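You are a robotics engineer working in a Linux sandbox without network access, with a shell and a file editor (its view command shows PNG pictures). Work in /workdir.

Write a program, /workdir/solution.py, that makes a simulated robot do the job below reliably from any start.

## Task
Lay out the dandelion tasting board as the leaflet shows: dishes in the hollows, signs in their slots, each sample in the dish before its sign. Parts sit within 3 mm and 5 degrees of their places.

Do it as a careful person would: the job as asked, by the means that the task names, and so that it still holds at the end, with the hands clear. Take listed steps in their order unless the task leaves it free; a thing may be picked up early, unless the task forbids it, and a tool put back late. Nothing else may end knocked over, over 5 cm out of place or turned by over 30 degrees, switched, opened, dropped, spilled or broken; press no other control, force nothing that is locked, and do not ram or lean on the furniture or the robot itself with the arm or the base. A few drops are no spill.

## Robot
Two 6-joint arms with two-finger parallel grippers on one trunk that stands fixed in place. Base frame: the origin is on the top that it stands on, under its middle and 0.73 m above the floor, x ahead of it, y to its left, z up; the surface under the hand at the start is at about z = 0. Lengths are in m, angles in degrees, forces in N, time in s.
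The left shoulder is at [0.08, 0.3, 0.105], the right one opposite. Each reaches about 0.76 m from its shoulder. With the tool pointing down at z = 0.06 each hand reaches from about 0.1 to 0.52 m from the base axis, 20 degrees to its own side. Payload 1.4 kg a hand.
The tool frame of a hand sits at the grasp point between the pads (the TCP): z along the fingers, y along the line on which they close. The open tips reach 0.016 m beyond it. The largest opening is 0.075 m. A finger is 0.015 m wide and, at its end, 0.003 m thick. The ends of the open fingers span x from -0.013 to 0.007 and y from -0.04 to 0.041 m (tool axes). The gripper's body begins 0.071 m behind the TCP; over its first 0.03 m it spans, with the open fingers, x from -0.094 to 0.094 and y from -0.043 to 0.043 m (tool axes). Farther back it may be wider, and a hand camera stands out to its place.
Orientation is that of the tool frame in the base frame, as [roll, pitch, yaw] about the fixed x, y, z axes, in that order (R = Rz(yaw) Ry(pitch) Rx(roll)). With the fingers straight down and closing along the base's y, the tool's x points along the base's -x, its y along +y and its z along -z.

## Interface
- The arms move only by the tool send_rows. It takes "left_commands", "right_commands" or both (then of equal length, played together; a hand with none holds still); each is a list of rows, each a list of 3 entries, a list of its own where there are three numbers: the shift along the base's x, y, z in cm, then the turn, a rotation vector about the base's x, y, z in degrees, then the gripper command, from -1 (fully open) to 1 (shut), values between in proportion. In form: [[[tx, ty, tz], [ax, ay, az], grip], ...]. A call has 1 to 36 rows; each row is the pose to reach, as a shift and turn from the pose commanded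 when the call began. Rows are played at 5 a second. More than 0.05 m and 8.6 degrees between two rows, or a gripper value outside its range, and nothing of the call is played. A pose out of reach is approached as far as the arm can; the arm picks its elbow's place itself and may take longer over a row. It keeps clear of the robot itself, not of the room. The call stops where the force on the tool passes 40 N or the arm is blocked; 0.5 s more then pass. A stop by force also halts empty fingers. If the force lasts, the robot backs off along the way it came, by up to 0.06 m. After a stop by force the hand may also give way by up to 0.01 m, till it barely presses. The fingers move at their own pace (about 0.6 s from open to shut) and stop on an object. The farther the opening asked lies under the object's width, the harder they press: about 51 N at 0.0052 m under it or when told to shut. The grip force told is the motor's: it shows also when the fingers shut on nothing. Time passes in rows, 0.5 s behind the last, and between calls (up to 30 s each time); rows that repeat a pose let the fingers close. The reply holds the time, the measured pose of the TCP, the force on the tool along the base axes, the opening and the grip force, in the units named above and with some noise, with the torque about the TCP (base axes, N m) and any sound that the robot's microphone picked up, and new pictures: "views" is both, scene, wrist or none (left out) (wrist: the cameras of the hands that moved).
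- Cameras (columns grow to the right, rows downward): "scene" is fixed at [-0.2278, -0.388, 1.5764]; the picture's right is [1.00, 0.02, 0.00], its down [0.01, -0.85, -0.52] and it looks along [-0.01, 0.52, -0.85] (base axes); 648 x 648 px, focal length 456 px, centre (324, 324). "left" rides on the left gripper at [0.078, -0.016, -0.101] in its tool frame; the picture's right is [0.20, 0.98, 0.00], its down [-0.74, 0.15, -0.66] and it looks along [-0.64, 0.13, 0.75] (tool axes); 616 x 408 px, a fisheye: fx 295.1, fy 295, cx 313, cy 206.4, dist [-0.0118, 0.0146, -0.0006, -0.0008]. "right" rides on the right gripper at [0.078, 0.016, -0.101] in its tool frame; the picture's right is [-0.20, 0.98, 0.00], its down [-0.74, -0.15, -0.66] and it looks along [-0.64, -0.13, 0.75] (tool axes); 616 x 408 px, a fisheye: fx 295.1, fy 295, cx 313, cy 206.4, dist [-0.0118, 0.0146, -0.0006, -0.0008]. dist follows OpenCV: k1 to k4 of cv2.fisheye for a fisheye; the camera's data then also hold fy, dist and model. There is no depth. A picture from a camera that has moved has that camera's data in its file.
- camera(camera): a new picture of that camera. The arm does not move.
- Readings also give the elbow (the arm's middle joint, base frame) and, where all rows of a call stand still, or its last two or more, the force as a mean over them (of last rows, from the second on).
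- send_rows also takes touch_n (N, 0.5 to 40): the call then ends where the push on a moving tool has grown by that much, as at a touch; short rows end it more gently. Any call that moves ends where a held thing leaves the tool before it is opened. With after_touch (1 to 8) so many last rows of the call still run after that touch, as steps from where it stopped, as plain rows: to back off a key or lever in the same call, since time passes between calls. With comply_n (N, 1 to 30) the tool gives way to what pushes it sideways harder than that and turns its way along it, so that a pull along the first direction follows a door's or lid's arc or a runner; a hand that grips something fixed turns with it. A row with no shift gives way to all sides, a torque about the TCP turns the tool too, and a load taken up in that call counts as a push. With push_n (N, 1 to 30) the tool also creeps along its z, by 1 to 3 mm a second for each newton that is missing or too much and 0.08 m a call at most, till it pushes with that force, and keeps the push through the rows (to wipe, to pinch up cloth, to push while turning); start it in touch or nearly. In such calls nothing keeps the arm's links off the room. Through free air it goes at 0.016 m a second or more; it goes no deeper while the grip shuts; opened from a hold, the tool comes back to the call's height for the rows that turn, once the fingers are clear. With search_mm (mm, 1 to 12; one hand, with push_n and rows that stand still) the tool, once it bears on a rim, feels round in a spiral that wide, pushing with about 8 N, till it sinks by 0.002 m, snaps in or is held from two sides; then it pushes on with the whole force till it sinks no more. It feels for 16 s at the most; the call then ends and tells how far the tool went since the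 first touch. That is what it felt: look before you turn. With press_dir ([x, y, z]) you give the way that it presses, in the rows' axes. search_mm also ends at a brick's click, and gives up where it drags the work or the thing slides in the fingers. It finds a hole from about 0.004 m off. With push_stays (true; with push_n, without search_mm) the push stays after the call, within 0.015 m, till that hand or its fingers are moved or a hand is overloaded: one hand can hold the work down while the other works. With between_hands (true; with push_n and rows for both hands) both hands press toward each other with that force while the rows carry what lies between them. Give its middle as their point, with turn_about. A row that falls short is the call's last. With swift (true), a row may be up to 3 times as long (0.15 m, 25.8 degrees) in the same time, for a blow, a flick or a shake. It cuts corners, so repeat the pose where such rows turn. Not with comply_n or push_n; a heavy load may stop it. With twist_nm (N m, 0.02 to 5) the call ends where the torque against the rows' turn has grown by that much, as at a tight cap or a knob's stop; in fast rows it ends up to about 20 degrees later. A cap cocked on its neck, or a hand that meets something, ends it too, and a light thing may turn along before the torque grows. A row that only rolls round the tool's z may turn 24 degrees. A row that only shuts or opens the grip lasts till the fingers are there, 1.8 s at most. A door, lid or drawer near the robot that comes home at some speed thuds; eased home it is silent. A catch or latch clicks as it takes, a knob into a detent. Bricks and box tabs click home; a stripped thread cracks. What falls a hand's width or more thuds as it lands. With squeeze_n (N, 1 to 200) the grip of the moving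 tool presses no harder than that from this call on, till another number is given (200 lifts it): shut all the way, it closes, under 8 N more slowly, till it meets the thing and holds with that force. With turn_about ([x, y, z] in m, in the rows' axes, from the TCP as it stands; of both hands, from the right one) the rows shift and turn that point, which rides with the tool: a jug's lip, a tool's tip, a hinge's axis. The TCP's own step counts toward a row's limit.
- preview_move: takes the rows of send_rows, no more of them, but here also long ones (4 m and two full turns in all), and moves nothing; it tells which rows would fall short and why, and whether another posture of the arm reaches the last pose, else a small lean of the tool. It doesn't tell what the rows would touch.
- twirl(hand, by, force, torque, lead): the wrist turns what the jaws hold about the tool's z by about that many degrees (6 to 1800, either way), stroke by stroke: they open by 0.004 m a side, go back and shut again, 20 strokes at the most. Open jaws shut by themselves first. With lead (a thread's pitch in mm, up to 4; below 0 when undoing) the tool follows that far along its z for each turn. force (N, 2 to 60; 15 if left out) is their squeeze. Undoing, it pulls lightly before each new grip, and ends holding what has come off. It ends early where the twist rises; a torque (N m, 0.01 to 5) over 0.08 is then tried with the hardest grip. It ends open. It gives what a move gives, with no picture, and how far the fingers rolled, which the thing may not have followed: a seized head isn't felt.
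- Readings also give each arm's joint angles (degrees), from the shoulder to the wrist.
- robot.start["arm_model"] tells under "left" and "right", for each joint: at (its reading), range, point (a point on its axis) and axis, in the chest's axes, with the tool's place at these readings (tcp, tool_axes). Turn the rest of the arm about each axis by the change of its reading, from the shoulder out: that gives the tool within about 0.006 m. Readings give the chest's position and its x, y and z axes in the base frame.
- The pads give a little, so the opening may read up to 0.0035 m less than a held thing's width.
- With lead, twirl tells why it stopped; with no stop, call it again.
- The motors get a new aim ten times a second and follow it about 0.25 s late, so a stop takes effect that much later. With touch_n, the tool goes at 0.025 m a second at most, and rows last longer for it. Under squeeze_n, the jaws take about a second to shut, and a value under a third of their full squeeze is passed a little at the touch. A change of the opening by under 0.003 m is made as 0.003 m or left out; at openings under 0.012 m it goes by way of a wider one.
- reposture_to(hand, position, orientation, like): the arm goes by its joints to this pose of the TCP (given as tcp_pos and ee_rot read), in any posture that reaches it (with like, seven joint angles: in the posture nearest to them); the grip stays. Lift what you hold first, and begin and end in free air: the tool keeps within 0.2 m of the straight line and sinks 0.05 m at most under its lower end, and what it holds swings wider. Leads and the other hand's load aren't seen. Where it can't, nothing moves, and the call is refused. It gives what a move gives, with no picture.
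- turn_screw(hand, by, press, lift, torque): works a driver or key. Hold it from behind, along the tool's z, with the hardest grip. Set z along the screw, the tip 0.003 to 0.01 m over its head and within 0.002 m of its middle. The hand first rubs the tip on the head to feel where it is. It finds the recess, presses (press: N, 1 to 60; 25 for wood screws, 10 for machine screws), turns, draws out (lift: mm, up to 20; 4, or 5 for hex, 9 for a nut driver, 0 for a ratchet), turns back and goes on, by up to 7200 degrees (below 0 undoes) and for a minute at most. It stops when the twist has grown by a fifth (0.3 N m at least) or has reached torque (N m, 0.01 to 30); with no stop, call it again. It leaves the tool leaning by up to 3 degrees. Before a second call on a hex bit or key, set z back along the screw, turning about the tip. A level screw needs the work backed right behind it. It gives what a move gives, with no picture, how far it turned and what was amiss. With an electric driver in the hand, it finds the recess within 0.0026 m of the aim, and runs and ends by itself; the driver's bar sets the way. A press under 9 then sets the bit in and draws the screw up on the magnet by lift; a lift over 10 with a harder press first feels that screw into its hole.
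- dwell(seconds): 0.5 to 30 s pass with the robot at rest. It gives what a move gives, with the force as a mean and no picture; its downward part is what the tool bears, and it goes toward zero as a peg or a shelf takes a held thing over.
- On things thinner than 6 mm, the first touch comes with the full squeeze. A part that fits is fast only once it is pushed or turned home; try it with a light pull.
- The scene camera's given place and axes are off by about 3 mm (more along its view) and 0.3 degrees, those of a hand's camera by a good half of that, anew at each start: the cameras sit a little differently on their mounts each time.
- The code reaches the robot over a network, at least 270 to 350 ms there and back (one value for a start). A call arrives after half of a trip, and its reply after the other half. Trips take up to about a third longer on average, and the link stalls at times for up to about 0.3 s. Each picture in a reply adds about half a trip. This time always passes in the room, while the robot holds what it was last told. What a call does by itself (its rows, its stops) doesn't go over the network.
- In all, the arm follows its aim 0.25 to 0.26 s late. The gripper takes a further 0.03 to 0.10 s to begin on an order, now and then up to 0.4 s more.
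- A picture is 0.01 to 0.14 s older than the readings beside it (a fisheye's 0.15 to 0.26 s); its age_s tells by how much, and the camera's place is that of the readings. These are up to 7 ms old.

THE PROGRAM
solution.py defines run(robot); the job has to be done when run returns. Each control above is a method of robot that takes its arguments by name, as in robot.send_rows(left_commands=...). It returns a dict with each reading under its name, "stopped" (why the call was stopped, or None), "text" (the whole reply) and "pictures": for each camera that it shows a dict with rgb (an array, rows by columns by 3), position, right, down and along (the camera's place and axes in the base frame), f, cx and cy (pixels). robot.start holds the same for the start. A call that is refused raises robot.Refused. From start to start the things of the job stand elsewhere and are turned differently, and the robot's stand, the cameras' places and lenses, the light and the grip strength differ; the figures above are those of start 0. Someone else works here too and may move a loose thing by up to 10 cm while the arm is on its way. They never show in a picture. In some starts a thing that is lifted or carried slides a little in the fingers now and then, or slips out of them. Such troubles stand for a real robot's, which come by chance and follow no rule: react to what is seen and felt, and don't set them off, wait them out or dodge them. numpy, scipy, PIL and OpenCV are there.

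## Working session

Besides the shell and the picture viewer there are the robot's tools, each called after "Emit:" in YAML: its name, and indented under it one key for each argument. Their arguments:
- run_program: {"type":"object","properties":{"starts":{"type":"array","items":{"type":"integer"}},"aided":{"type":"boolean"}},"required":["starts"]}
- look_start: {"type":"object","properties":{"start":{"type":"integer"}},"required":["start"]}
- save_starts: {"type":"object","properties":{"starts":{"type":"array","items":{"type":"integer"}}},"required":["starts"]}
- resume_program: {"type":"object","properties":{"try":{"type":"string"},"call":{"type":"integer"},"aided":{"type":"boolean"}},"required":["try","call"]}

Start 0 reads:
t: 0.0
left_tcp_pos: [0.3965, 0.2967, 0.1169]
left_ee_rot: [-179.8, -0.9, -179.9]
left_wrist_force: [-0.6, -0.4, 0.6]
left_wrist_torque: [0.0, -0.01, -0.02]
left_opening: 0.0751
left_grip_force: 0.1
left_joint angles: [0.4, 25.1, 0.0, 75.8, 79.9, 89.8, 0.4]
left_elbow: [0.1921, 0.2987, 0.344]
right_tcp_pos: [0.3959, -0.2971, 0.1222]
right_ee_rot: [179.8, -1.5, 179.5]
right_wrist_force: [0.3, 0.1, -0.6]
right_wrist_torque: [-0.03, 0.0, -0.01]
right_opening: 0.0751
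right_grip_force: 0.0
right_joint angles: [0.3, 25.7, 0.0, 73.9, 82.0, 89.8, 0.8]
right_elbow: [0.1951, -0.2991, 0.343]
chest position: [0.0002, -0.0001, 0.1049]
chest axes: [[1.0, 0.0, 0.0], [0.0, 1.0, 0.0], [0.0, 0.0, 1.0]]
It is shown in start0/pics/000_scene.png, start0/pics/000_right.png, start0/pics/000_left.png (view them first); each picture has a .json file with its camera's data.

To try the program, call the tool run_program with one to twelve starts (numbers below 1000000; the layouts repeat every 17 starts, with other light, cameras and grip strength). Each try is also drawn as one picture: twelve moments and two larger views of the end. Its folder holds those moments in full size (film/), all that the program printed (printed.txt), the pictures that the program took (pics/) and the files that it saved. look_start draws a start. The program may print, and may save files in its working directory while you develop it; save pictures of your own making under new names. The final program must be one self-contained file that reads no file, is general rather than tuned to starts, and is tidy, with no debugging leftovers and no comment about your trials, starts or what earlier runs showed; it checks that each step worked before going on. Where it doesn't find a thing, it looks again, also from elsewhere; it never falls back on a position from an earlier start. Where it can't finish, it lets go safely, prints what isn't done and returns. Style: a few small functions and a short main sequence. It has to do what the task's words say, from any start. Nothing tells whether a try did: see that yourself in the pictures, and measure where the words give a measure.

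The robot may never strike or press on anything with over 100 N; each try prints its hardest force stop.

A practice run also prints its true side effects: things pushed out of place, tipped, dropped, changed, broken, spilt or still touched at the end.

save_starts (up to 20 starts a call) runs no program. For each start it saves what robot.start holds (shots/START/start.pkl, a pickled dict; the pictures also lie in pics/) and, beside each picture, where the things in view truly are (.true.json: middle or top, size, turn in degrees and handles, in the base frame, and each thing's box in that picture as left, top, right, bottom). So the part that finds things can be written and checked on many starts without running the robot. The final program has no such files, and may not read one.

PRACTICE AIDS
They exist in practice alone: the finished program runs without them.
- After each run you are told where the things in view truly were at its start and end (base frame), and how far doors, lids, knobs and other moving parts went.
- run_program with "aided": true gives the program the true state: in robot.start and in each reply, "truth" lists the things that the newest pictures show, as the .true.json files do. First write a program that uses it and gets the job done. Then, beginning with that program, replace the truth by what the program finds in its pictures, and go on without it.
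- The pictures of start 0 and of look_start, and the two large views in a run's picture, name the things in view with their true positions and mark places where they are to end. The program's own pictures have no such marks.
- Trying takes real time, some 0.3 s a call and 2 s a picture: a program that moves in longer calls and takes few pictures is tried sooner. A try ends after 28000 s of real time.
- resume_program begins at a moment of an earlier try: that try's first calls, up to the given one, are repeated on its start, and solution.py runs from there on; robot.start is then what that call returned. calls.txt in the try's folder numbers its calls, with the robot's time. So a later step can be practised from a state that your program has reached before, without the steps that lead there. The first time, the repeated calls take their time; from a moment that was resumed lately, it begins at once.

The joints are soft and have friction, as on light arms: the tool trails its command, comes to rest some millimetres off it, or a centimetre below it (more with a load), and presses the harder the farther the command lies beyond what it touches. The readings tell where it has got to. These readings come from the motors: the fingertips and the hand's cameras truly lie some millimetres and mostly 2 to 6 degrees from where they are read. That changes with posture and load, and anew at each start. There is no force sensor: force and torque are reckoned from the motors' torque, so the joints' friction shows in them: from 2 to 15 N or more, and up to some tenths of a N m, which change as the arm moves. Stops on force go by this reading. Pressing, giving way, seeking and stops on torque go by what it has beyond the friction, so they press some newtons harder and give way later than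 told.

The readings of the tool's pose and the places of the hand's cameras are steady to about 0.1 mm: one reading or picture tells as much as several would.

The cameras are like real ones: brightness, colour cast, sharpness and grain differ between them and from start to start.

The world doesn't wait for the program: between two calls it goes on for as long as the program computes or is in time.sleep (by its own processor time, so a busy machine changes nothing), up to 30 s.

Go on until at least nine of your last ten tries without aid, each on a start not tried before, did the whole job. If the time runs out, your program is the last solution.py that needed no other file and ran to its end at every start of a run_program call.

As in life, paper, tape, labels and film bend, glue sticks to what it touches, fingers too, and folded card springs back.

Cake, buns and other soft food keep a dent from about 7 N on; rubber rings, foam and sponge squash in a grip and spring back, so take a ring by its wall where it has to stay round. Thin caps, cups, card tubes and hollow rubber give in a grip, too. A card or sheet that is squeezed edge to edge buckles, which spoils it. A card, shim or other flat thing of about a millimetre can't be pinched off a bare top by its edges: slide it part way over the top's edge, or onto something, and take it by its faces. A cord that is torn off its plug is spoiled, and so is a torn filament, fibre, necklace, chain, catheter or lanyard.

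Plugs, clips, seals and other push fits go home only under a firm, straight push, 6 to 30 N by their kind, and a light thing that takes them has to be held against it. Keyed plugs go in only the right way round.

```bash
cd /workdir && ls -laR . | head -50 && cat start0/pics/*.json && nproc && free -g && python3 -c "import cv2, scipy, numpy, sys; print(cv2.__version__, scipy.__version__, numpy.__version__, sys.version)"
```

```text
.:
total 16
drwxr-xr-x  4 agent agent 4096 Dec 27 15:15 .
drwxr-xr-x 22 root  root  4096 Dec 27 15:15 ..
drwxr-xr-x  2 agent agent 4096 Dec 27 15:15 pics
drwxr-xr-x  3 agent agent 4096 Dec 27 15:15 start0

./pics:
total 8
drwxr-xr-x 2 agent agent 4096 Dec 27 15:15 .
drwxr-xr-x 4 agent agent 4096 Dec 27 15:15 ..

./start0:
total 12
drwxr-xr-x 3 agent agent 4096 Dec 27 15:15 .
drwxr-xr-x 4 agent agent 4096 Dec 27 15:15 ..
drwxr-xr-x 2 agent agent 4096 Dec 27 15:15 pics

./start0/pics:
total 1408
drwxr-xr-x 2 agent agent   4096 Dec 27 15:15 .
drwxr-xr-x 3 agent agent   4096 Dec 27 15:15 ..
-rw-r--r-- 1 agent agent    276 Jan  1  1970 000_left.json
-rw-r--r-- 1 agent agent 357275 Jan  1  1970 000_left.png
-rw-r--r-- 1 agent agent    278 Jan  1  1970 000_right.json
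-rw-r--r-- 1 agent agent 386037 Jan  1  1970 000_right.png
-rw-r--r-- 1 agent agent    197 Jan  1  1970 000_scene.json
-rw-r--r-- 1 agent agent 668885 Jan  1  1970 000_scene.png
{"position": [0.3204, 0.2816, 0.219], "right": [-0.2019, 0.9794, -0.0006], "down": [0.7487, 0.1548, 0.6445], "along": [0.6314, 0.1297, -0.7645], "f": 295.1, "cx": 313.0, "cy": 206.4, "fy": 295.0, "dist": [-0.0118, 0.0146, -0.0006, -0.0008], "model": "fisheye", "age_s": 0.164}{"position": [0.3204, -0.2799, 0.2255], "right": [0.2134, 0.977, -0.0024], "down": [0.7544, -0.1633, 0.6359], "along": [0.6207, -0.1375, -0.7718], "f": 295.1, "cx": 313.0, "cy": 206.4, "fy": 295.0, "dist": [-0.0118, 0.0146, -0.0006, -0.0008], "model": "fisheye", "age_s": 0.167}{"position": [-0.2278, -0.388, 1.5764], "right": [0.9999, 0.0152, 0.0], "down": [0.013, -0.8533, -0.5213], "along": [-0.0079, 0.5212, -0.8534], "f": 456.1, "cx": 324.0, "cy": 324.0, "age_s": 0.056}2
               total        used        free      shared  buff/cache   available
Mem:               3           0           3           0           0           3
Swap:              0           0           0
4.12.0 1.16.1 2.3.5 3.13.15 (main, Aug  5 2026, 12:25:43) [GCC 15.3.0]
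```

View /workdir/start0/pics/000_scene.png

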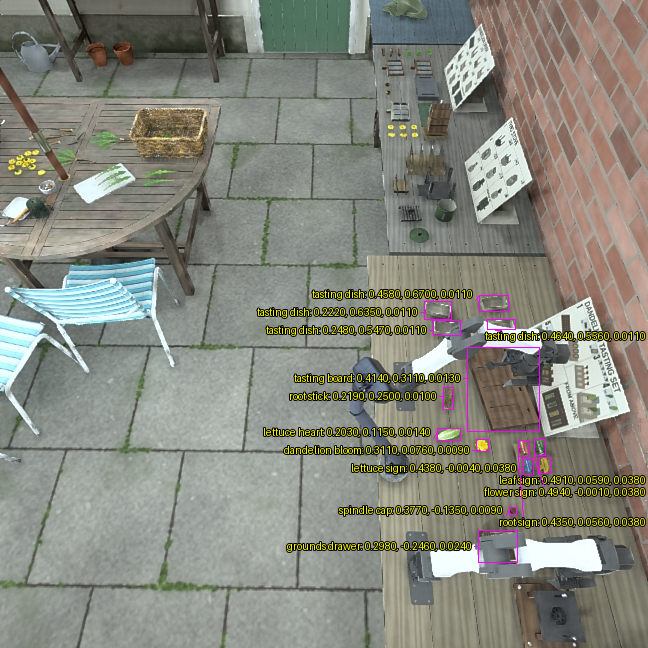

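View /workdir/start0/pics/000_right.png

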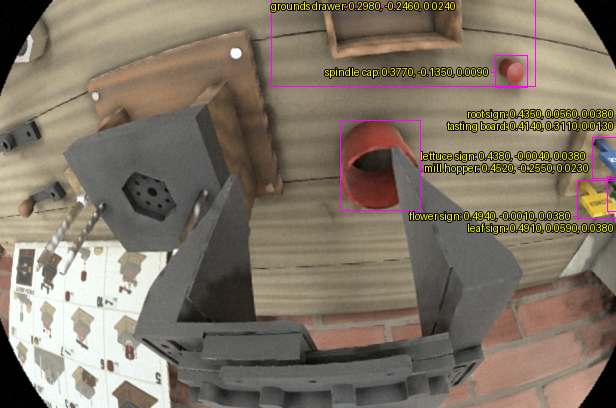

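View /workdir/start0/pics/000_left.png

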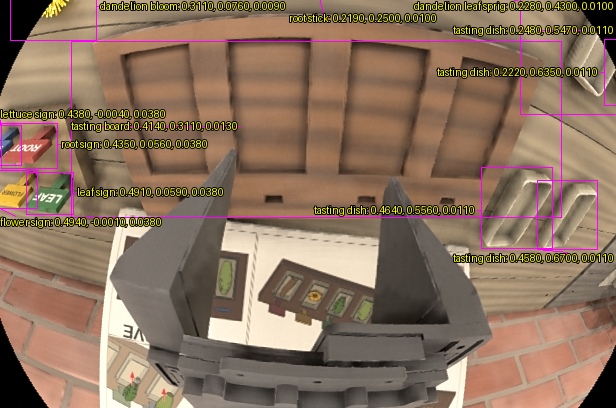

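Emit:
save_starts:
  starts: [0,1,2,3,4,5,6,7,8,9,10,11,12,13,14,15,16]

```text
shots/0: start.pkl, pics/000_scene.true.json, pics/000_right.true.json, pics/000_left.true.json
shots/1: start.pkl, pics/000_scene.true.json, pics/000_right.true.json, pics/000_left.true.json
shots/2: start.pkl, pics/000_scene.true.json, pics/000_right.true.json, pics/000_left.true.json
shots/3: start.pkl, pics/000_scene.true.json, pics/000_right.true.json, pics/000_left.true.json
shots/4: start.pkl, pics/000_scene.true.json, pics/000_right.true.json, pics/000_left.true.json
shots/5: start.pkl, pics/000_scene.true.json, pics/000_right.true.json, pics/000_left.true.json
shots/6: start.pkl, pics/000_scene.true.json, pics/000_right.true.json, pics/000_left.true.json
shots/7: start.pkl, pics/000_scene.true.json, pics/000_right.true.json, pics/000_left.true.json
shots/8: start.pkl, pics/000_scene.true.json, pics/000_right.true.json, pics/000_left.true.json
shots/9: start.pkl, pics/000_scene.true.json, pics/000_right.true.json, pics/000_left.true.json
shots/10: start.pkl, pics/000_scene.true.json, pics/000_right.true.json, pics/000_left.true.json
shots/11: start.pkl, pics/000_scene.true.json, pics/000_right.true.json, pics/000_left.true.json
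shots/12: start.pkl, pics/000_scene.true.json, pics/000_right.true.json, pics/000_left.true.json
shots/13: start.pkl, pics/000_scene.true.json, pics/000_right.true.json, pics/000_left.true.json
shots/14: start.pkl, pics/000_scene.true.json, pics/000_right.true.json, pics/000_left.true.json
shots/15: start.pkl, pics/000_scene.true.json, pics/000_right.true.json, pics/000_left.true.json
shots/16: start.pkl, pics/000_scene.true.json, pics/000_right.true.json, pics/000_left.true.json
```

Emit:
look_start:
  start: 1

```text
t: 0.0
left_tcp_pos: [0.3974, 0.2962, 0.1059]
left_ee_rot: [-179.7, -0.7, -180.0]
left_wrist_force: [0.5, -0.2, 0.1]
left_wrist_torque: [-0.03, -0.01, 0.01]
left_opening: 0.075
left_grip_force: 0.1
left_joint angles: [0.4, 25.2, 0.0, 78.3, 77.3, 89.7, 0.4]
left_elbow: [0.1921, 0.2992, 0.3441]
right_tcp_pos: [0.3969, -0.2963, 0.1216]
right_ee_rot: [179.7, -1.4, -180.0]
right_wrist_force: [-0.3, -0.5, -0.1]
right_wrist_torque: [0.02, -0.01, 0.01]
right_opening: 0.075
right_grip_force: 0.0
right_joint angles: [0.4, 25.9, 0.0, 73.7, 81.8, 89.7, 0.4]
right_elbow: [0.195, -0.299, 0.3429]
chest position: [-0.0003, 0.0, 0.105]
chest axes: [[1.0, 0.0, 0.0], [0.0, 1.0, 0.0], [0.0, 0.0, 1.0]]
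pictures: runs/002_start1/pics/000_scene.png, runs/002_start1/pics/000_right.png, runs/002_start1/pics/000_left.png
```

```bash
cd /workdir && ls -R shots/0 runs && cat shots/0/pics/*.true.json && python3 -c "
import pickle
d=pickle.load(open('shots/0/start.pkl','rb'))
for k,v in d.items():
    if k=='pictures':
        for c,p in v.items():
            print(c,{a:(b.shape if a=='rgb' else b) for a,b in p.items()})
    else: print(k,repr(v))
"
```

```text
runs:
002_start1

runs/002_start1:
pics

runs/002_start1/pics:
000_left.json
000_left.png
000_right.json
000_right.png
000_scene.json
000_scene.png

shots/0:
pics
start.pkl

shots/0/pics:
000_left.json
000_left.png
000_left.true.json
000_right.json
000_right.png
000_right.true.json
000_scene.json
000_scene.png
000_scene.true.json
{"time_s": 0.0, "things": [{"name": "tasting board", "centre": [0.414, 0.311, 0.013], "size": [0.34, 0.17, 0.026], "yaw": -81.0, "tilt": 0, "foot_top_z": [0.0, 0.026], "box": [71, 41, 561, 217]}, {"name": "tasting dish", "centre": [0.248, 0.547, 0.011], "size": [0.052, 0.104, 0.022], "yaw": -97.0, "tilt": 0, "foot_top_z": [0.0, 0.022], "box": [520, -55, 641, 114]}, {"name": "lettuce sign", "centre": [0.438, -0.004, 0.038], "size": [0.046, 0.006, 0.064], "yaw": -87.0, "tilt": 0, "foot_top_z": [0.006, 0.07], "box": [-22, 125, 21, 165]}, {"name": "lettuce heart", "centre": [0.203, 0.115, 0.014], "size": [0.084, 0.036, 0.028], "yaw": 19.0, "tilt": 0, "foot_top_z": [0.0, 0.028]}, {"name": "tasting dish", "centre": [0.222, 0.635, 0.011], "size": [0.052, 0.104, 0.022], "yaw": -105.0, "tilt": 0, "foot_top_z": [0.0, 0.022], "box": [604, 39, 640, 105]}, {"name": "leaf sign", "centre": [0.491, 0.059, 0.038], "size": [0.046, 0.006, 0.064], "yaw": -87.0, "tilt": 0, "foot_top_z": [0.006, 0.07], "box": [26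, 172, 73, 214]}, {"name": "dandelion leaf sprig", "centre": [0.228, 0.43, 0.01], "size": [0.089, 0.032, 0.02], "yaw": -89.0, "tilt": 0, "foot_top_z": [0.0, 0.02], "box": [462, -92, 573, -7]}, {"name": "tasting dish", "centre": [0.464, 0.556, 0.011], "size": [0.052, 0.104, 0.022], "yaw": -83.0, "tilt": 0, "foot_top_z": [0.0, 0.022], "box": [481, 167, 552, 248]}, {"name": "flower sign", "centre": [0.494, -0.001, 0.038], "size": [0.046, 0.006, 0.064], "yaw": -87.0, "tilt": 0, "foot_top_z": [0.006, 0.07], "box": [-6, 170, 37, 208]}, {"name": "dandelion bloom", "centre": [0.311, 0.076, 0.009], "size": [0.04, 0.04, 0.019], "yaw": -68.0, "tilt": 0, "foot_top_z": [0.0, 0.019], "box": [10, -58, 96, 40]}, {"name": "tasting dish", "centre": [0.458, 0.67, 0.011], "size": [0.052, 0.104, 0.022], "yaw": -79.0, "tilt": 0, "foot_top_z": [0.0, 0.022], "box": [537, 180, 597, 249]}, {"name": "root sign", "centre": [0.435, 0.056, 0.038], "size": [0.046, 0.006, 0.064], "yaw": -87.0, "tilt": 0, "foot_top_z": [0.006, 0.07], "box": [1, 123, 57, 168]}, {"name": "root stick", "centre": [0.219, 0.25, 0.01], "size": [0.086, 0.023, 0.02], "yaw": 72.0, "tilt": 0, "foot_top_z": [0.0, 0.02], "box": [289, -130, 358, -105]}, {"name": "mill hopper", "centre": [0.452, -0.255, 0.023], "size": [0.06, 0.058, 0.046], "yaw": -90.0, "tilt": 0, "foot_top_z": [0.0, 0.046]}, {"name": "grounds drawer", "centre": [0.298, -0.246, 0.024], "size": [0.1, 0.118, 0.048], "yaw": -86.0, "tilt": 0, "foot_top_z": [0.0, 0.048]}, {"name": "spindle cap", "centre": [0.377, -0.135, 0.009], "size": [0.018, 0.018, 0.017], "yaw": -90.0, "tilt": 0, "foot_top_z": [0.0, 0.017]}]}{"time_s": 0.0, "things": [{"name": "tasting board", "centre": [0.414, 0.311, 0.013], "size": [0.34, 0.17, 0.026], "yaw": -81.0, "tilt": 0, "foot_top_z": [0.0, 0.026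], "box": [626, 141, 650, 198]}, {"name": "tasting dish", "centre": [0.248, 0.547, 0.011], "size": [0.052, 0.104, 0.022], "yaw": -97.0, "tilt": 0, "foot_top_z": [0.0, 0.022]}, {"name": "lettuce sign", "centre": [0.438, -0.004, 0.038], "size": [0.046, 0.006, 0.064], "yaw": -87.0, "tilt": 0, "foot_top_z": [0.006, 0.07], "box": [592, 137, 640, 178]}, {"name": "lettuce heart", "centre": [0.203, 0.115, 0.014], "size": [0.084, 0.036, 0.028], "yaw": 19.0, "tilt": 0, "foot_top_z": [0.0, 0.028]}, {"name": "tasting dish", "centre": [0.222, 0.635, 0.011], "size": [0.052, 0.104, 0.022], "yaw": -105.0, "tilt": 0, "foot_top_z": [0.0, 0.022]}, {"name": "leaf sign", "centre": [0.491, 0.059, 0.038], "size": [0.046, 0.006, 0.064], "yaw": -87.0, "tilt": 0, "foot_top_z": [0.006, 0.07], "box": [607, 176, 645, 211]}, {"name": "dandelion leaf sprig", "centre": [0.228, 0.43, 0.01], "size": [0.089, 0.032, 0.02], "yaw": -89.0, "tilt": 0, "foot_top_z": [0.0, 0.02]}, {"name": "tasting dish", "centre": [0.464, 0.556, 0.011], "size": [0.052, 0.104, 0.022], "yaw": -83.0, "tilt": 0, "foot_top_z": [0.0, 0.022]}, {"name": "flower sign", "centre": [0.494, -0.001, 0.038], "size": [0.046, 0.006, 0.064], "yaw": -87.0, "tilt": 0, "foot_top_z": [0.006, 0.07], "box": [577, 180, 618, 218]}, {"name": "dandelion bloom", "centre": [0.311, 0.076, 0.009], "size": [0.04, 0.04, 0.019], "yaw": -68.0, "tilt": 0, "foot_top_z": [0.0, 0.019]}, {"name": "tasting dish", "centre": [0.458, 0.67, 0.011], "size": [0.052, 0.104, 0.022], "yaw": -79.0, "tilt": 0, "foot_top_z": [0.0, 0.022]}, {"name": "root sign", "centre": [0.435, 0.056, 0.038], "size": [0.046, 0.006, 0.064], "yaw": -87.0, "tilt": 0, "foot_top_z": [0.006, 0.07], "box": [622, 136, 648, 171]}, {"name": "root stick", "centre": [0.219, 0.25, 0.01], "size": [0.086, 0.023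, 0.02], "yaw": 72.0, "tilt": 0, "foot_top_z": [0.0, 0.02]}, {"name": "mill hopper", "centre": [0.452, -0.255, 0.023], "size": [0.06, 0.058, 0.046], "yaw": -90.0, "tilt": 0, "foot_top_z": [0.0, 0.046], "box": [340, 120, 420, 210]}, {"name": "grounds drawer", "centre": [0.298, -0.246, 0.024], "size": [0.1, 0.118, 0.048], "yaw": -86.0, "tilt": 0, "foot_top_z": [0.0, 0.048], "box": [271, -129, 535, 86]}, {"name": "spindle cap", "centre": [0.377, -0.135, 0.009], "size": [0.018, 0.018, 0.017], "yaw": -90.0, "tilt": 0, "foot_top_z": [0.0, 0.017], "box": [495, 55, 527, 87]}]}{"time_s": 0.0, "things": [{"name": "tasting board", "centre": [0.414, 0.311, 0.013], "size": [0.34, 0.17, 0.026], "yaw": -81.0, "tilt": 0, "foot_top_z": [0.0, 0.026], "box": [467, 347, 539, 431]}, {"name": "tasting dish", "centre": [0.248, 0.547, 0.011], "size": [0.052, 0.104, 0.022], "yaw": -97.0, "tilt": 0, "foot_top_z": [0.0, 0.022], "box": [433, 320, 460, 335]}, {"name": "lettuce sign", "centre": [0.438, -0.004, 0.038], "size": [0.046, 0.006, 0.064], "yaw": -87.0, "tilt": 0, "foot_top_z": [0.006, 0.07], "box": [523, 458, 533, 474]}, {"name": "lettuce heart", "centre": [0.203, 0.115, 0.014], "size": [0.084, 0.036, 0.028], "yaw": 19.0, "tilt": 0, "foot_top_z": [0.0, 0.028], "box": [437, 428, 460, 440]}, {"name": "tasting dish", "centre": [0.222, 0.635, 0.011], "size": [0.052, 0.104, 0.022], "yaw": -105.0, "tilt": 0, "foot_top_z": [0.0, 0.022], "box": [424, 301, 451, 319]}, {"name": "leaf sign", "centre": [0.491, 0.059, 0.038], "size": [0.046, 0.006, 0.064], "yaw": -87.0, "tilt": 0, "foot_top_z": [0.006, 0.07], "box": [534, 439, 545, 455]}, {"name": "dandelion leaf sprig", "centre": [0.228, 0.43, 0.01], "size": [0.089, 0.032, 0.02], "yaw": -89.0, "tilt": 0, "foot_top_z": [0.0, 0.02]}, {"name": "tasting dish",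 "centre": [0.464, 0.556, 0.011], "size": [0.052, 0.104, 0.022], "yaw": -83.0, "tilt": 0, "foot_top_z": [0.0, 0.022], "box": [487, 319, 515, 329]}, {"name": "flower sign", "centre": [0.494, -0.001, 0.038], "size": [0.046, 0.006, 0.064], "yaw": -87.0, "tilt": 0, "foot_top_z": [0.006, 0.07], "box": [539, 457, 550, 473]}, {"name": "dandelion bloom", "centre": [0.311, 0.076, 0.009], "size": [0.04, 0.04, 0.019], "yaw": -68.0, "tilt": 0, "foot_top_z": [0.0, 0.019], "box": [476, 439, 488, 451]}, {"name": "tasting dish", "centre": [0.458, 0.67, 0.011], "size": [0.052, 0.104, 0.022], "yaw": -79.0, "tilt": 0, "foot_top_z": [0.0, 0.022], "box": [479, 295, 508, 311]}, {"name": "root sign", "centre": [0.435, 0.056, 0.038], "size": [0.046, 0.006, 0.064], "yaw": -87.0, "tilt": 0, "foot_top_z": [0.006, 0.07], "box": [518, 440, 528, 456]}, {"name": "root stick", "centre": [0.219, 0.25, 0.01], "size": [0.086, 0.023, 0.02], "yaw": 72.0, "tilt": 0, "foot_top_z": [0.0, 0.02], "box": [443, 387, 453, 409]}, {"name": "mill hopper", "centre": [0.452, -0.255, 0.023], "size": [0.06, 0.058, 0.046], "yaw": -90.0, "tilt": 0, "foot_top_z": [0.0, 0.046]}, {"name": "grounds drawer", "centre": [0.298, -0.246, 0.024], "size": [0.1, 0.118, 0.048], "yaw": -86.0, "tilt": 0, "foot_top_z": [0.0, 0.048], "box": [478, 530, 517, 562]}, {"name": "spindle cap", "centre": [0.377, -0.135, 0.009], "size": [0.018, 0.018, 0.017], "yaw": -90.0, "tilt": 0, "foot_top_z": [0.0, 0.017], "box": [509, 507, 516, 514]}]}stopped None
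text 't: 0.0\nleft_tcp_pos: [0.3965, 0.2967, 0.1169]\nleft_ee_rot: [-179.8, -0.9, -179.9]\nleft_wrist_force: [-0.6, -0.4, 0.6]\nleft_wrist_torque: [0.0, -0.01, -0.02]\nleft_opening: 0.0751\nleft_grip_force: 0.1\nleft_joint angles: [0.4, 25.1, 0.0, 75.8, 79.9, 89.8, 0.4]\nleft_elbow: [0.1921, 0.2987, 0.344]\nright_tcp_pos: [0.3959, -0.2971, 0.1222]\nright_ee_rot: [179.8, -1.5, 179.5]\nright_wrist_force: [0.3, 0.1, -0.6]\nright_wrist_torque: [-0.03, 0.0, -0.01]\nright_opening: 0.0751\nright_grip_force: 0.0\nright_joint angles: [0.3, 25.7, 0.0, 73.9, 82.0, 89.8, 0.8]\nright_elbow: [0.1951, -0.2991, 0.343]\nchest position: [0.0002, -0.0001, 0.1049]\nchest axes: [[1.0, 0.0, 0.0], [0.0, 1.0, 0.0], [0.0, 0.0, 1.0]]'
t 0.0
left_tcp_pos [0.3965, 0.2967, 0.1169]
left_ee_rot [-179.8, -0.9, -179.9]
left_wrist_force [-0.6, -0.4, 0.6]
left_wrist_torque [0.0, -0.01, -0.02]
left_opening 0.0751
left_grip_force 0.1
left_joint angles [0.4, 25.1, 0.0, 75.8, 79.9, 89.8, 0.4]
left_elbow [0.1921, 0.2987, 0.344]
right_tcp_pos [0.3959, -0.2971, 0.1222]
right_ee_rot [179.8, -1.5, 179.5]
right_wrist_force [0.3, 0.1, -0.6]
right_wrist_torque [-0.03, 0.0, -0.01]
right_opening 0.0751
right_grip_force 0.0
right_joint angles [0.3, 25.7, 0.0, 73.9, 82.0, 89.8, 0.8]
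right_elbow [0.1951, -0.2991, 0.343]
chest position [0.0002, -0.0001, 0.1049]
chest axes [[1.0, 0.0, 0.0], [0.0, 1.0, 0.0], [0.0, 0.0, 1.0]]
scene {'position': array([-0.2278, -0.388 ,  1.5764]), 'right': array([0.9999, 0.0152, 0.    ]), 'down': array([ 0.013 , -0.8533, -0.5213]), 'along': array([-0.0079,  0.5212, -0.8534]), 'f': 456.1, 'cx': 324.0, 'cy': 324.0, 'age_s': 0.056, 'rgb': (648, 648, 3)}
right {'position': array([ 0.3204, -0.2799,  0.2255]), 'right': array([ 0.2134,  0.977 , -0.0024]), 'down': array([ 0.7544, -0.1633,  0.6359]), 'along': array([ 0.6207, -0.1375, -0.7718]), 'f': 295.1, 'cx': 313.0, 'cy': 206.4, 'fy': 295.0, 'dist': array([-0.0118,  0.0146, -0.0006, -0.0008]), 'model': 'fisheye', 'age_s': 0.167, 'rgb': (408, 616, 3)}
left {'position': array([0.3204, 0.2816, 0.219 ]), 'right': array([-2.019e-01,  9.794e-01, -6.000e-04]), 'down': array([0.7487, 0.1548, 0.6445]), 'along': array([ 0.6314,  0.1297, -0.7645]), 'f': 295.1, 'cx': 313.0, 'cy': 206.4, 'fy': 295.0, 'dist': array([-0.0118,  0.0146, -0.0006, -0.0008]), 'model': 'fisheye', 'age_s': 0.164, 'rgb': (408, 616, 3)}
arm_model {'left': {'at': [0.37, 25.09, 0.0, 75.84, 79.92, 89.77, 0.45], 'range': [[-148.0, 173.0], [-88.0, 118.0], [0.0, 0.0], [2.0, 175.0], [-88.0, 88.0], [2.0, 178.0], [-118.0, 118.0]], 'point': [[0.06, 0.3, -0.0409], [0.08, 0.2998, 0.0], [0.08, 0.2998, 0.0], [0.1919, 0.2991, 0.2391], [0.4439, 0.2975, 0.2516], [0.4823, 0.2973, 0.177], [0.4422, 0.2974, 0.1423]], 'axis': [[0.0, 0.0, -1.0], [0.0064, 1.0, 0.0], [0.0, 0.0, 0.0], [0.0064, 1.0, 0.0], [0.0064, 1.0, 0.0], [0.9999, -0.0064, -0.0149], [0.0149, 0.0039, 0.9999]], 'slides': [False, False, False, False, False, False, False], 'tcp': [0.3963, 0.2968, 0.012], 'tool_axes': [[-0.9999, -0.0014, 0.0149], [-0.0014, 1.0, -0.0039], [-0.0149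, -0.0039, -0.9999]]}, 'right': {'at': [0.29, 25.73, 0.0, 73.86, 81.95, 89.8, 0.76], 'range': [[-148.0, 173.0], [-88.0, 118.0], [0.0, 0.0], [2.0, 175.0], [-88.0, 88.0], [2.0, 178.0], [-118.0, 118.0]], 'point': [[0.06, -0.3, -0.0409], [0.08, -0.2999, 0.0], [0.08, -0.2999, 0.0], [0.1946, -0.2993, 0.2379], [0.4462, -0.2981, 0.2562], [0.4837, -0.2979, 0.1812], [0.4432, -0.298, 0.147]], 'axis': [[0.0, 0.0, 1.0], [-0.005, 1.0, 0.0], [0.0, 0.0, 0.0], [-0.005, 1.0, 0.0], [-0.005, 1.0, 0.0], [-0.9996, -0.005, 0.0268], [-0.0269, 0.0034, -0.9996]], 'slides': [False, False, False, False, False, False, False], 'tcp': [0.3957, -0.2972, 0.0172], 'tool_axes': [[-0.9996, 0.0083, 0.0269], [0.0084, 1.0, 0.0031], [-0.0269, 0.0034, -0.9996]]}}
```

View /workdir/runs/002_start1/pics/000_scene.png

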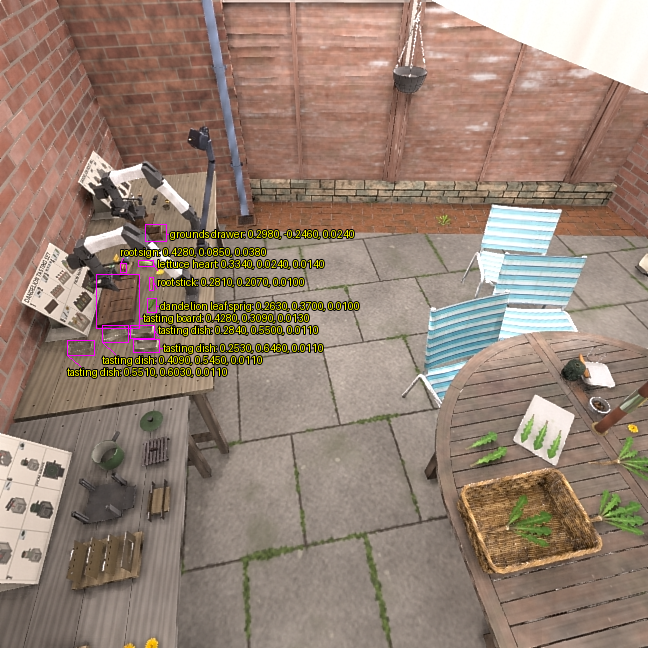

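View /workdir/runs/002_start1/pics/000_left.png

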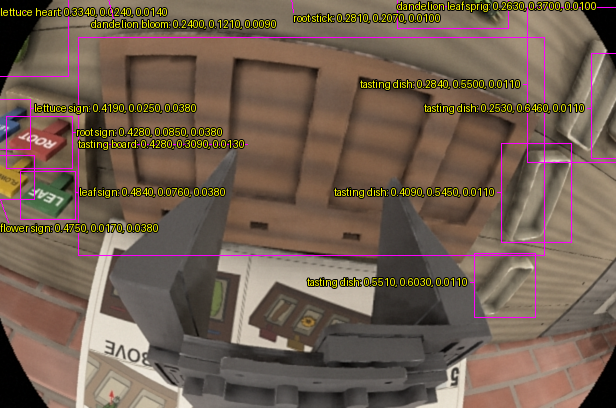

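```bash
cd /workdir && mkdir -p dev && cat > dev/summ.py <<'E'
import pickle, json, numpy as np, cv2
for s in range(17):
    d=pickle.load(open(f'shots/{s}/start.pkl','rb'))
    t=json.load(open(f'shots/{s}/pics/000_scene.true.json'))
    print('==',s,'scene',d['pictures']['scene']['position'],d['pictures']['scene']['f'],d['pictures']['scene']['rgb'].shape, 'L',d['left_tcp_pos'],d['left_ee_rot'], d['pictures']['left']['f'])
    for th in sorted(t['things'],key=lambda a:a['name']):
        if s>0 and th['name'] in('mill hopper','grounds drawer','spindle cap') and s>2: continue
        print('   ',th['name'].ljust(22),th['centre'],th['yaw'], th['size'] if s<2 else '')
E
python3 dev/summ.py
python3 - <<'E'
import pickle, numpy as np, cv2
for cam,n in (('left',3),('scene',3)):
  ims=[pickle.load(open(f'/workdir/shots/{s}/start.pkl','rb'))['pictures'][cam]['rgb'] for s in range(17)]
  ims.append(ims[0]*0)
  print([i.shape for i in ims])
  for k in range(2):
    rows=[np.hstack(ims[k*9+r*3:k*9+r*3+3]) for r in range(3)]
    cv2.imwrite(f'/workdir/dev/all_{cam}{k}.png',np.vstack(rows)[:,:,::-1])
E
```

```text
== 0 scene [-0.2278 -0.388   1.5764] 456.1 (648, 648, 3) L [0.3965, 0.2967, 0.1169] [-179.8, -0.9, -179.9] 295.1
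    dandelion bloom        [0.311, 0.076, 0.009] -68.0 [0.04, 0.04, 0.019]
    dandelion leaf sprig   [0.228, 0.43, 0.01] -89.0 [0.089, 0.032, 0.02]
    flower sign            [0.494, -0.001, 0.038] -87.0 [0.046, 0.006, 0.064]
    grounds drawer         [0.298, -0.246, 0.024] -86.0 [0.1, 0.118, 0.048]
    leaf sign              [0.491, 0.059, 0.038] -87.0 [0.046, 0.006, 0.064]
    lettuce heart          [0.203, 0.115, 0.014] 19.0 [0.084, 0.036, 0.028]
    lettuce sign           [0.438, -0.004, 0.038] -87.0 [0.046, 0.006, 0.064]
    mill hopper            [0.452, -0.255, 0.023] -90.0 [0.06, 0.058, 0.046]
    root sign              [0.435, 0.056, 0.038] -87.0 [0.046, 0.006, 0.064]
    root stick             [0.219, 0.25, 0.01] 72.0 [0.086, 0.023, 0.02]
    spindle cap            [0.377, -0.135, 0.009] -90.0 [0.018, 0.018, 0.017]
    tasting board          [0.414, 0.311, 0.013] -81.0 [0.34, 0.17, 0.026]
    tasting dish           [0.248, 0.547, 0.011] -97.0 [0.052, 0.104, 0.022]
    tasting dish           [0.222, 0.635, 0.011] -105.0 [0.052, 0.104, 0.022]
    tasting dish           [0.464, 0.556, 0.011] -83.0 [0.052, 0.104, 0.022]
    tasting dish           [0.458, 0.67, 0.011] -79.0 [0.052, 0.104, 0.022]
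== 1 scene [-0.3677  1.8698  1.4036] 378.8 (648, 648, 3) L [0.3974, 0.2962, 0.1059] [-179.7, -0.7, -180.0] 295.1
    dandelion bloom        [0.24, 0.121, 0.009] -116.0 [0.04, 0.04, 0.019]
    dandelion leaf sprig   [0.263, 0.37, 0.01] -108.0 [0.089, 0.032, 0.02]
    flower sign            [0.475, 0.017, 0.038] -99.0 [0.046, 0.006, 0.064]
    grounds drawer         [0.298, -0.246, 0.024] -86.0 [0.1, 0.118, 0.048]
    leaf sign              [0.484, 0.076, 0.038] -99.0 [0.046, 0.006, 0.064]
    lettuce heart          [0.334, 0.024, 0.014] -19.0 [0.084, 0.036, 0.028]
    lettuce sign           [0.419, 0.025, 0.038] -99.0 [0.046, 0.006, 0.064]
    mill hopper            [0.452, -0.255, 0.023] -90.0 [0.06, 0.058, 0.046]
    root sign              [0.428, 0.085, 0.038] -99.0 [0.046, 0.006, 0.064]
    root stick             [0.281, 0.207, 0.01] 95.0 [0.086, 0.023, 0.02]
    spindle cap            [0.377, -0.135, 0.009] -90.0 [0.018, 0.018, 0.017]
    tasting board          [0.428, 0.309, 0.013] -86.0 [0.34, 0.17, 0.026]
    tasting dish           [0.284, 0.55, 0.011] -91.0 [0.052, 0.104, 0.022]
    tasting dish           [0.253, 0.646, 0.011] -94.0 [0.052, 0.104, 0.022]
    tasting dish           [0.409, 0.545, 0.011] -71.0 [0.052, 0.104, 0.022]
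    tasting dish           [0.551, 0.603, 0.011] -85.0 [0.052, 0.104, 0.022]
== 2 scene [-0.8513 -0.7036  1.2582] 362.7 (648, 648, 3) L [0.3961, 0.2965, 0.1229] [-179.8, -1.0, 179.9] 295.1
    dandelion bloom        [0.274, 0.066, 0.009] -85.0 
    dandelion leaf sprig   [0.266, 0.282, 0.01] -107.0 
    flower sign            [0.494, -0.099, 0.038] -100.0 
    grounds drawer         [0.298, -0.346, 0.024] -86.0 
    leaf sign              [0.505, -0.04, 0.038] -100.0 
    lettuce heart          [0.168, 0.025, 0.014] 33.0 
    lettuce sign           [0.439, -0.09, 0.038] -100.0 
    mill hopper            [0.452, -0.355, 0.023] -90.0 
    root sign              [0.45, -0.031, 0.038] -100.0 
    root stick             [0.209, 0.155, 0.01] 69.0 
    spindle cap            [0.377, -0.235, 0.009] -90.0 
    tasting board          [0.418, 0.208, 0.013] -91.0 
    tasting dish           [0.191, 0.443, 0.011] -115.0 
    tasting dish           [0.29, 0.556, 0.011] -80.0 
    tasting dish           [0.404, 0.436, 0.011] -97.0 
    tasting dish           [0.439, 0.551, 0.011] -124.0 
== 3 scene [-1.4513 -0.2093  1.4327] 401.3 (648, 648, 3) L [0.3982, 0.2964, 0.1154] [-179.8, -0.5, 179.9] 295.1
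    dandelion bloom        [0.134, 0.165, 0.009] -86.0 
    dandelion leaf sprig   [0.177, 0.386, 0.01] -57.0 
    flower sign            [0.436, 0.069, 0.038] -74.0 
    leaf sign              [0.42, 0.127, 0.038] -74.0 
    lettuce heart          [0.261, 0.032, 0.014] -35.0 
    lettuce sign           [0.383, 0.054, 0.038] -74.0 
    root sign              [0.366, 0.111, 0.038] -74.0 
    root stick             [0.201, 0.227, 0.01] 82.0 
    tasting board          [0.362, 0.366, 0.013] -94.0 
    tasting dish           [0.232, 0.602, 0.011] -96.0 
    tasting dish           [0.17, 0.705, 0.011] -58.0 
    tasting dish           [0.395, 0.599, 0.011] -90.0 
    tasting dish           [0.432, 0.681, 0.011] -80.0 
    tasting leaflet        [0.578, 0.371, 0.133] -91.0 
== 4 scene [-1.4981 -0.8798  1.2093] 418.0 (648, 648, 3) L [0.3971, 0.2968, 0.1251] [-179.9, -0.8, -179.9] 295.1
    dandelion bloom        [0.231, 0.164, 0.009] -114.0 
    dandelion leaf sprig   [0.236, 0.464, 0.01] -77.0 
    flower sign            [0.436, 0.019, 0.038] -98.0 
    leaf sign              [0.444, 0.078, 0.038] -98.0 
    lettuce heart          [0.216, 0.078, 0.014] -4.0 
    lettuce sign           [0.38, 0.026, 0.038] -98.0 
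    root sign              [0.388, 0.086, 0.038] -98.0 
    root stick             [0.225, 0.308, 0.01] 113.0 
    tasting board          [0.393, 0.372, 0.013] -94.0 
    tasting dish           [0.204, 0.564, 0.011] -103.0 
    tasting dish           [0.279, 0.685, 0.011] -123.0 
    tasting dish           [0.454, 0.599, 0.011] -99.0 
    tasting dish           [0.429, 0.719, 0.011] -92.0 
    tasting leaflet        [0.613, 0.335, 0.133] -86.0 
== 5 scene [-1.0394  1.8954  1.2849] 466.7 (648, 648, 3) L [0.3969, 0.2966, 0.1166] [-179.7, -0.8, -180.0] 295.1
    dandelion bloom        [0.337, 0.11, 0.009] -88.0 
    dandelion leaf sprig   [0.159, 0.417, 0.01] -117.0 
    flower sign            [0.483, 0.044, 0.038] -112.0 
    leaf sign              [0.506, 0.099, 0.038] -112.0 
    lettuce heart          [0.344, 0.046, 0.014] -1.0 
    lettuce sign           [0.431, 0.065, 0.038] -112.0 
    root sign              [0.454, 0.121, 0.038] -112.0 
    root stick             [0.226, 0.339, 0.01] 89.0 
    tasting board          [0.357, 0.357, 0.013] -92.0 
    tasting dish           [0.191, 0.602, 0.011] -96.0 
    tasting dish           [0.202, 0.698, 0.011] -80.0 
    tasting dish           [0.393, 0.587, 0.011] -82.0 
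    tasting dish           [0.405, 0.686, 0.011] -123.0 
    tasting leaflet        [0.577, 0.383, 0.133] -90.0 
== 6 scene [-1.4676  2.0231  1.3404] 602.9 (648, 648, 3) L [0.3975, 0.2967, 0.1157] [-179.8, -0.7, 180.0] 295.1
    dandelion bloom        [0.254, 0.13, 0.009] -113.0 
    dandelion leaf sprig   [0.23, 0.387, 0.01] -55.0 
    flower sign            [0.459, 0.032, 0.038] -79.0 
    leaf sign              [0.447, 0.091, 0.038] -79.0 
    lettuce heart          [0.157, 0.06, 0.014] -6.0 
    lettuce sign           [0.404, 0.021, 0.038] -79.0 
    root sign              [0.392, 0.08, 0.038] -79.0 
    root stick             [0.22, 0.244, 0.01] 101.0 
    tasting board          [0.401, 0.326, 0.013] -95.0 
    tasting dish           [0.225, 0.56, 0.011] -93.0 
    tasting dish           [0.25, 0.653, 0.011] -73.0 
    tasting dish           [0.449, 0.551, 0.011] -88.0 
    tasting dish           [0.423, 0.647, 0.011] -102.0 
== 7 scene [-2.3543 -2.1291  1.5279] 730.8 (648, 648, 3) L [0.3968, 0.2966, 0.1166] [-179.7, -0.8, 180.0] 295.1
    dandelion bloom        [0.293, 0.046, 0.009] -64.0 
    dandelion leaf sprig   [0.212, 0.361, 0.01] -55.0 
    flower sign            [0.483, 0.051, 0.038] -65.0 
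    leaf sign              [0.458, 0.106, 0.038] -65.0 
    lettuce heart          [0.206, 0.056, 0.014] -6.0 
    lettuce sign           [0.432, 0.028, 0.038] -65.0 
    root sign              [0.407, 0.082, 0.038] -65.0 
    root stick             [0.247, 0.18, 0.01] 101.0 
    tasting board          [0.389, 0.331, 0.013] -89.0 
    tasting dish           [0.218, 0.532, 0.011] -108.0 
    tasting dish           [0.242, 0.661, 0.011] -84.0 
    tasting dish           [0.431, 0.546, 0.011] -93.0 
    tasting dish           [0.397, 0.671, 0.011] -88.0 
== 8 scene [-0.7594 -1.2261  1.1972] 456.5 (648, 648, 3) L [0.3974, 0.2969, 0.1235] [-179.8, -0.7, -179.9] 295.1
    dandelion bloom        [0.291, -0.069, 0.009] -93.0 
    dandelion leaf sprig   [0.143, 0.216, 0.01] -88.0 
    flower sign            [0.494, -0.118, 0.038] -95.0 
    leaf sign              [0.499, -0.058, 0.038] -95.0 
    lettuce heart          [0.146, -0.123, 0.014] -42.0 
    lettuce sign           [0.438, -0.113, 0.038] -95.0 
    root sign              [0.443, -0.054, 0.038] -95.0 
    root stick             [0.2, 0.059, 0.01] 86.0 
    tasting board          [0.344, 0.172, 0.013] -92.0 
    tasting dish           [0.248, 0.399, 0.011] -86.0 
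    tasting dish           [0.195, 0.507, 0.011] -105.0 
    tasting dish           [0.37, 0.399, 0.011] -93.0 
    tasting dish           [0.349, 0.51, 0.011] -82.0 
    tasting leaflet        [0.564, 0.215, 0.133] -86.0 
== 9 scene [-0.7847  2.3822  1.2211] 485.8 (648, 648, 3) L [0.396, 0.2964, 0.1173] [-179.7, -1.0, 179.9] 295.1
    dandelion bloom        [0.357, 0.031, 0.009] -111.0 
    dandelion leaf sprig   [0.243, 0.418, 0.01] -105.0 
    flower sign            [0.51, 0.013, 0.038] -57.0 
    leaf sign              [0.478, 0.063, 0.038] -57.0 
    lettuce sign           [0.463, -0.018, 0.038] -57.0 
    root sign              [0.43, 0.033, 0.038] -57.0 
    root stick             [0.246, 0.293, 0.01] 51.0 
    spacer collar          [0.287, -0.135, 0.008] -90.0 
    tasting board          [0.414, 0.307, 0.013] -94.0 
    tasting dish           [0.259, 0.535, 0.011] -90.0 
    tasting dish           [0.248, 0.643, 0.011] -124.0 
    tasting dish           [0.463, 0.531, 0.011] -84.0 
    tasting dish           [0.432, 0.63, 0.011] -94.0 
== 10 scene [-0.2772 -0.8978  1.5925] 558.0 (648, 648, 3) L [0.3983, 0.2968, 0.1164] [-179.8, -0.5, -179.9] 295.1
    burr spindle           [0.447, -0.505, 0.073] -90.0 
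    dandelion bloom        [0.311, 0.084, 0.009] -102.0 
    dandelion leaf sprig   [0.231, 0.448, 0.01] -55.0 
    flower sign            [0.455, 0.023, 0.038] -92.0 
    leaf sign              [0.457, 0.083, 0.038] -92.0 
    lettuce heart          [0.184, 0.131, 0.014] -36.0 
    lettuce sign           [0.399, 0.025, 0.038] -92.0 
    root sign              [0.401, 0.085, 0.038] -92.0 
    root stick             [0.226, 0.324, 0.01] 90.0 
    tasting board          [0.393, 0.368, 0.013] -94.0 
    tasting dish           [0.294, 0.607, 0.011] -90.0 
    tasting dish           [0.305, 0.687, 0.011] -105.0 
    tasting dish           [0.423, 0.593, 0.011] -87.0 
    tasting dish           [0.469, 0.712, 0.011] -70.0 
== 11 scene [-0.4719 -0.5126  1.5417] 460.5 (648, 648, 3) L [0.3966, 0.2965, 0.1256] [-179.8, -0.9, -180.0] 295.1
    burr spindle           [0.447, -0.505, 0.073] -90.0 
    dandelion bloom        [0.183, 0.162, 0.009] -73.0 
    dandelion leaf sprig   [0.237, 0.459, 0.01] -120.0 
    flower sign            [0.482, 0.056, 0.038] -65.0 
    leaf sign              [0.457, 0.11, 0.038] -65.0 
    lettuce heart          [0.236, 0.042, 0.014] -12.0 
    lettuce sign           [0.431, 0.032, 0.038] -65.0 
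    root sign              [0.406, 0.087, 0.038] -65.0 
    root stick             [0.248, 0.248, 0.01] 88.0 
    tasting board          [0.399, 0.362, 0.013] -92.0 
    tasting dish           [0.306, 0.596, 0.011] -82.0 
    tasting dish           [0.303, 0.708, 0.011] -128.0 
    tasting dish           [0.433, 0.59, 0.011] -92.0 
    tasting dish           [0.551, 0.674, 0.011] -86.0 
== 12 scene [-0.4398 -0.5583  1.4889] 415.8 (648, 648, 3) L [0.1888, 0.6284, 0.1166] [179.0, -0.2, -179.9] 295.1
    dandelion bloom        [0.284, -0.001, 0.009] -57.0 
    dandelion leaf sprig   [0.254, 0.285, 0.01] -94.0 
    flower sign            [0.545, -0.092, 0.038] -70.0 
    leaf sign              [0.525, -0.036, 0.038] -70.0 
    lettuce heart          [0.157, 0.04, 0.014] 19.0 
    lettuce sign           [0.493, -0.112, 0.038] -70.0 
    root sign              [0.472, -0.055, 0.038] -70.0 
    root stick             [0.214, 0.155, 0.01] 103.0 
    tasting board          [0.385, 0.225, 0.013] -91.0 
    tasting dish           [0.188, 0.427, 0.011] -53.0 
    tasting dish           [0.302, 0.527, 0.011] -83.0 
    tasting dish           [0.415, 0.443, 0.011] -90.0 
    tasting dish           [0.449, 0.521, 0.011] -97.0 
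== 13 scene [-1.8883  2.52    0.9048] 890.2 (648, 648, 3) L [0.3972, 0.2966, 0.1254] [-179.7, -0.7, 179.9] 295.1
    dandelion bloom        [0.227, 0.197, 0.009] -99.0 
    dandelion leaf sprig   [0.303, 0.455, 0.01] -93.0 
    flower sign            [0.439, 0.029, 0.038] -102.0 
    leaf sign              [0.452, 0.088, 0.038] -102.0 
    lettuce heart          [0.237, 0.032, 0.014] -8.0 
    lettuce sign           [0.384, 0.041, 0.038] -102.0 
    root sign              [0.397, 0.1, 0.038] -102.0 
    root stick             [0.288, 0.221, 0.01] 73.0 
    tasting board          [0.426, 0.321, 0.013] -90.0 
    tasting dish           [0.197, 0.527, 0.011] -116.0 
    tasting dish           [0.266, 0.626, 0.011] -84.0 
    tasting dish           [0.431, 0.551, 0.011] -78.0 
    tasting dish           [0.521, 0.633, 0.011] -86.0 
== 14 scene [-1.0205  2.1342  0.8972] 403.2 (648, 648, 3) L [0.3966, 0.2967, 0.119] [-179.8, -0.9, -180.0] 295.1
    burr spindle           [0.447, -0.505, 0.073] -90.0 
    dandelion bloom        [0.296, 0.109, 0.009] -129.0 
    dandelion leaf sprig   [0.239, 0.464, 0.01] -85.0 
    flower sign            [0.449, 0.037, 0.038] -85.0 
    leaf sign              [0.444, 0.097, 0.038] -85.0 
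    lettuce sign           [0.393, 0.033, 0.038] -85.0 
    root sign              [0.389, 0.092, 0.038] -85.0 
    root stick             [0.226, 0.344, 0.01] 114.0 
    tasting board          [0.388, 0.361, 0.013] -89.0 
    tasting dish           [0.226, 0.596, 0.011] -69.0 
    tasting dish           [0.302, 0.704, 0.011] -100.0 
    tasting dish           [0.506, 0.612, 0.011] -91.0 
    tasting dish           [0.375, 0.618, 0.011] -98.0 
    tasting leaflet        [0.631, 0.294, 0.133] -89.0 
== 15 scene [-0.5876 -0.9071  1.0276] 373.4 (648, 648, 3) L [0.396, 0.2966, 0.1157] [-179.7, -1.0, 180.0] 295.1
    burr spindle           [0.447, -0.505, 0.073] -90.0 
    dandelion bloom        [0.284, 0.12, 0.009] -122.0 
    dandelion leaf sprig   [0.19, 0.424, 0.01] -52.0 
    flower sign            [0.485, 0.042, 0.038] -70.0 
    leaf sign              [0.464, 0.098, 0.038] -70.0 
    lettuce heart          [0.291, 0.035, 0.014] 26.0 
    lettuce sign           [0.432, 0.022, 0.038] -70.0 
    root sign              [0.412, 0.079, 0.038] -70.0 
    root stick             [0.261, 0.323, 0.01] 83.0 
    tasting board          [0.393, 0.376, 0.013] -90.0 
    tasting dish           [0.178, 0.565, 0.011] -84.0 
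    tasting dish           [0.294, 0.655, 0.011] -106.0 
    tasting dish           [0.464, 0.606, 0.011] -83.0 
    tasting dish           [0.516, 0.71, 0.011] -58.0 
== 16 scene [-1.242   2.4678  0.7112] 521.4 (648, 648, 3) L [0.3977, 0.2966, 0.1102] [-179.7, -0.7, -180.0] 295.1
    dandelion bloom        [0.315, 0.09, 0.009] -106.0 
    dandelion leaf sprig   [0.24, 0.412, 0.01] -79.0 
    flower sign            [0.445, 0.045, 0.038] -90.0 
    leaf sign              [0.445, 0.105, 0.038] -90.0 
    lettuce sign           [0.389, 0.045, 0.038] -90.0 
    root sign              [0.389, 0.105, 0.038] -90.0 
    root stick             [0.238, 0.285, 0.01] 72.0 
    tasting board          [0.403, 0.32, 0.013] -93.0 
    tasting dish           [0.283, 0.552, 0.011] -83.0 
    tasting dish           [0.276, 0.664, 0.011] -94.0 
    tasting dish           [0.485, 0.545, 0.011] -85.0 
    tasting dish           [0.468, 0.663, 0.011] -95.0 
    tasting leaflet        [0.626, 0.272, 0.133] -89.0 
[(408, 616, 3), (408, 616, 3), (408, 616, 3), (408, 616, 3), (408, 616, 3), (408, 616, 3), (408, 616, 3), (408, 616, 3), (408, 616, 3), (408, 616, 3), (408, 616, 3), (408, 616, 3), (408, 616, 3), (408, 616, 3), (408, 616, 3), (408, 616, 3), (408, 616, 3), (408, 616, 3)]
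[(648, 648, 3), (648, 648, 3), (648, 648, 3), (648, 648, 3), (648, 648, 3), (648, 648, 3), (648, 648, 3), (648, 648, 3), (648, 648, 3), (648, 648, 3), (648, 648, 3), (648, 648, 3), (648, 648, 3), (648, 648, 3), (648, 648, 3), (648, 648, 3), (648, 648, 3), (648, 648, 3)]
```

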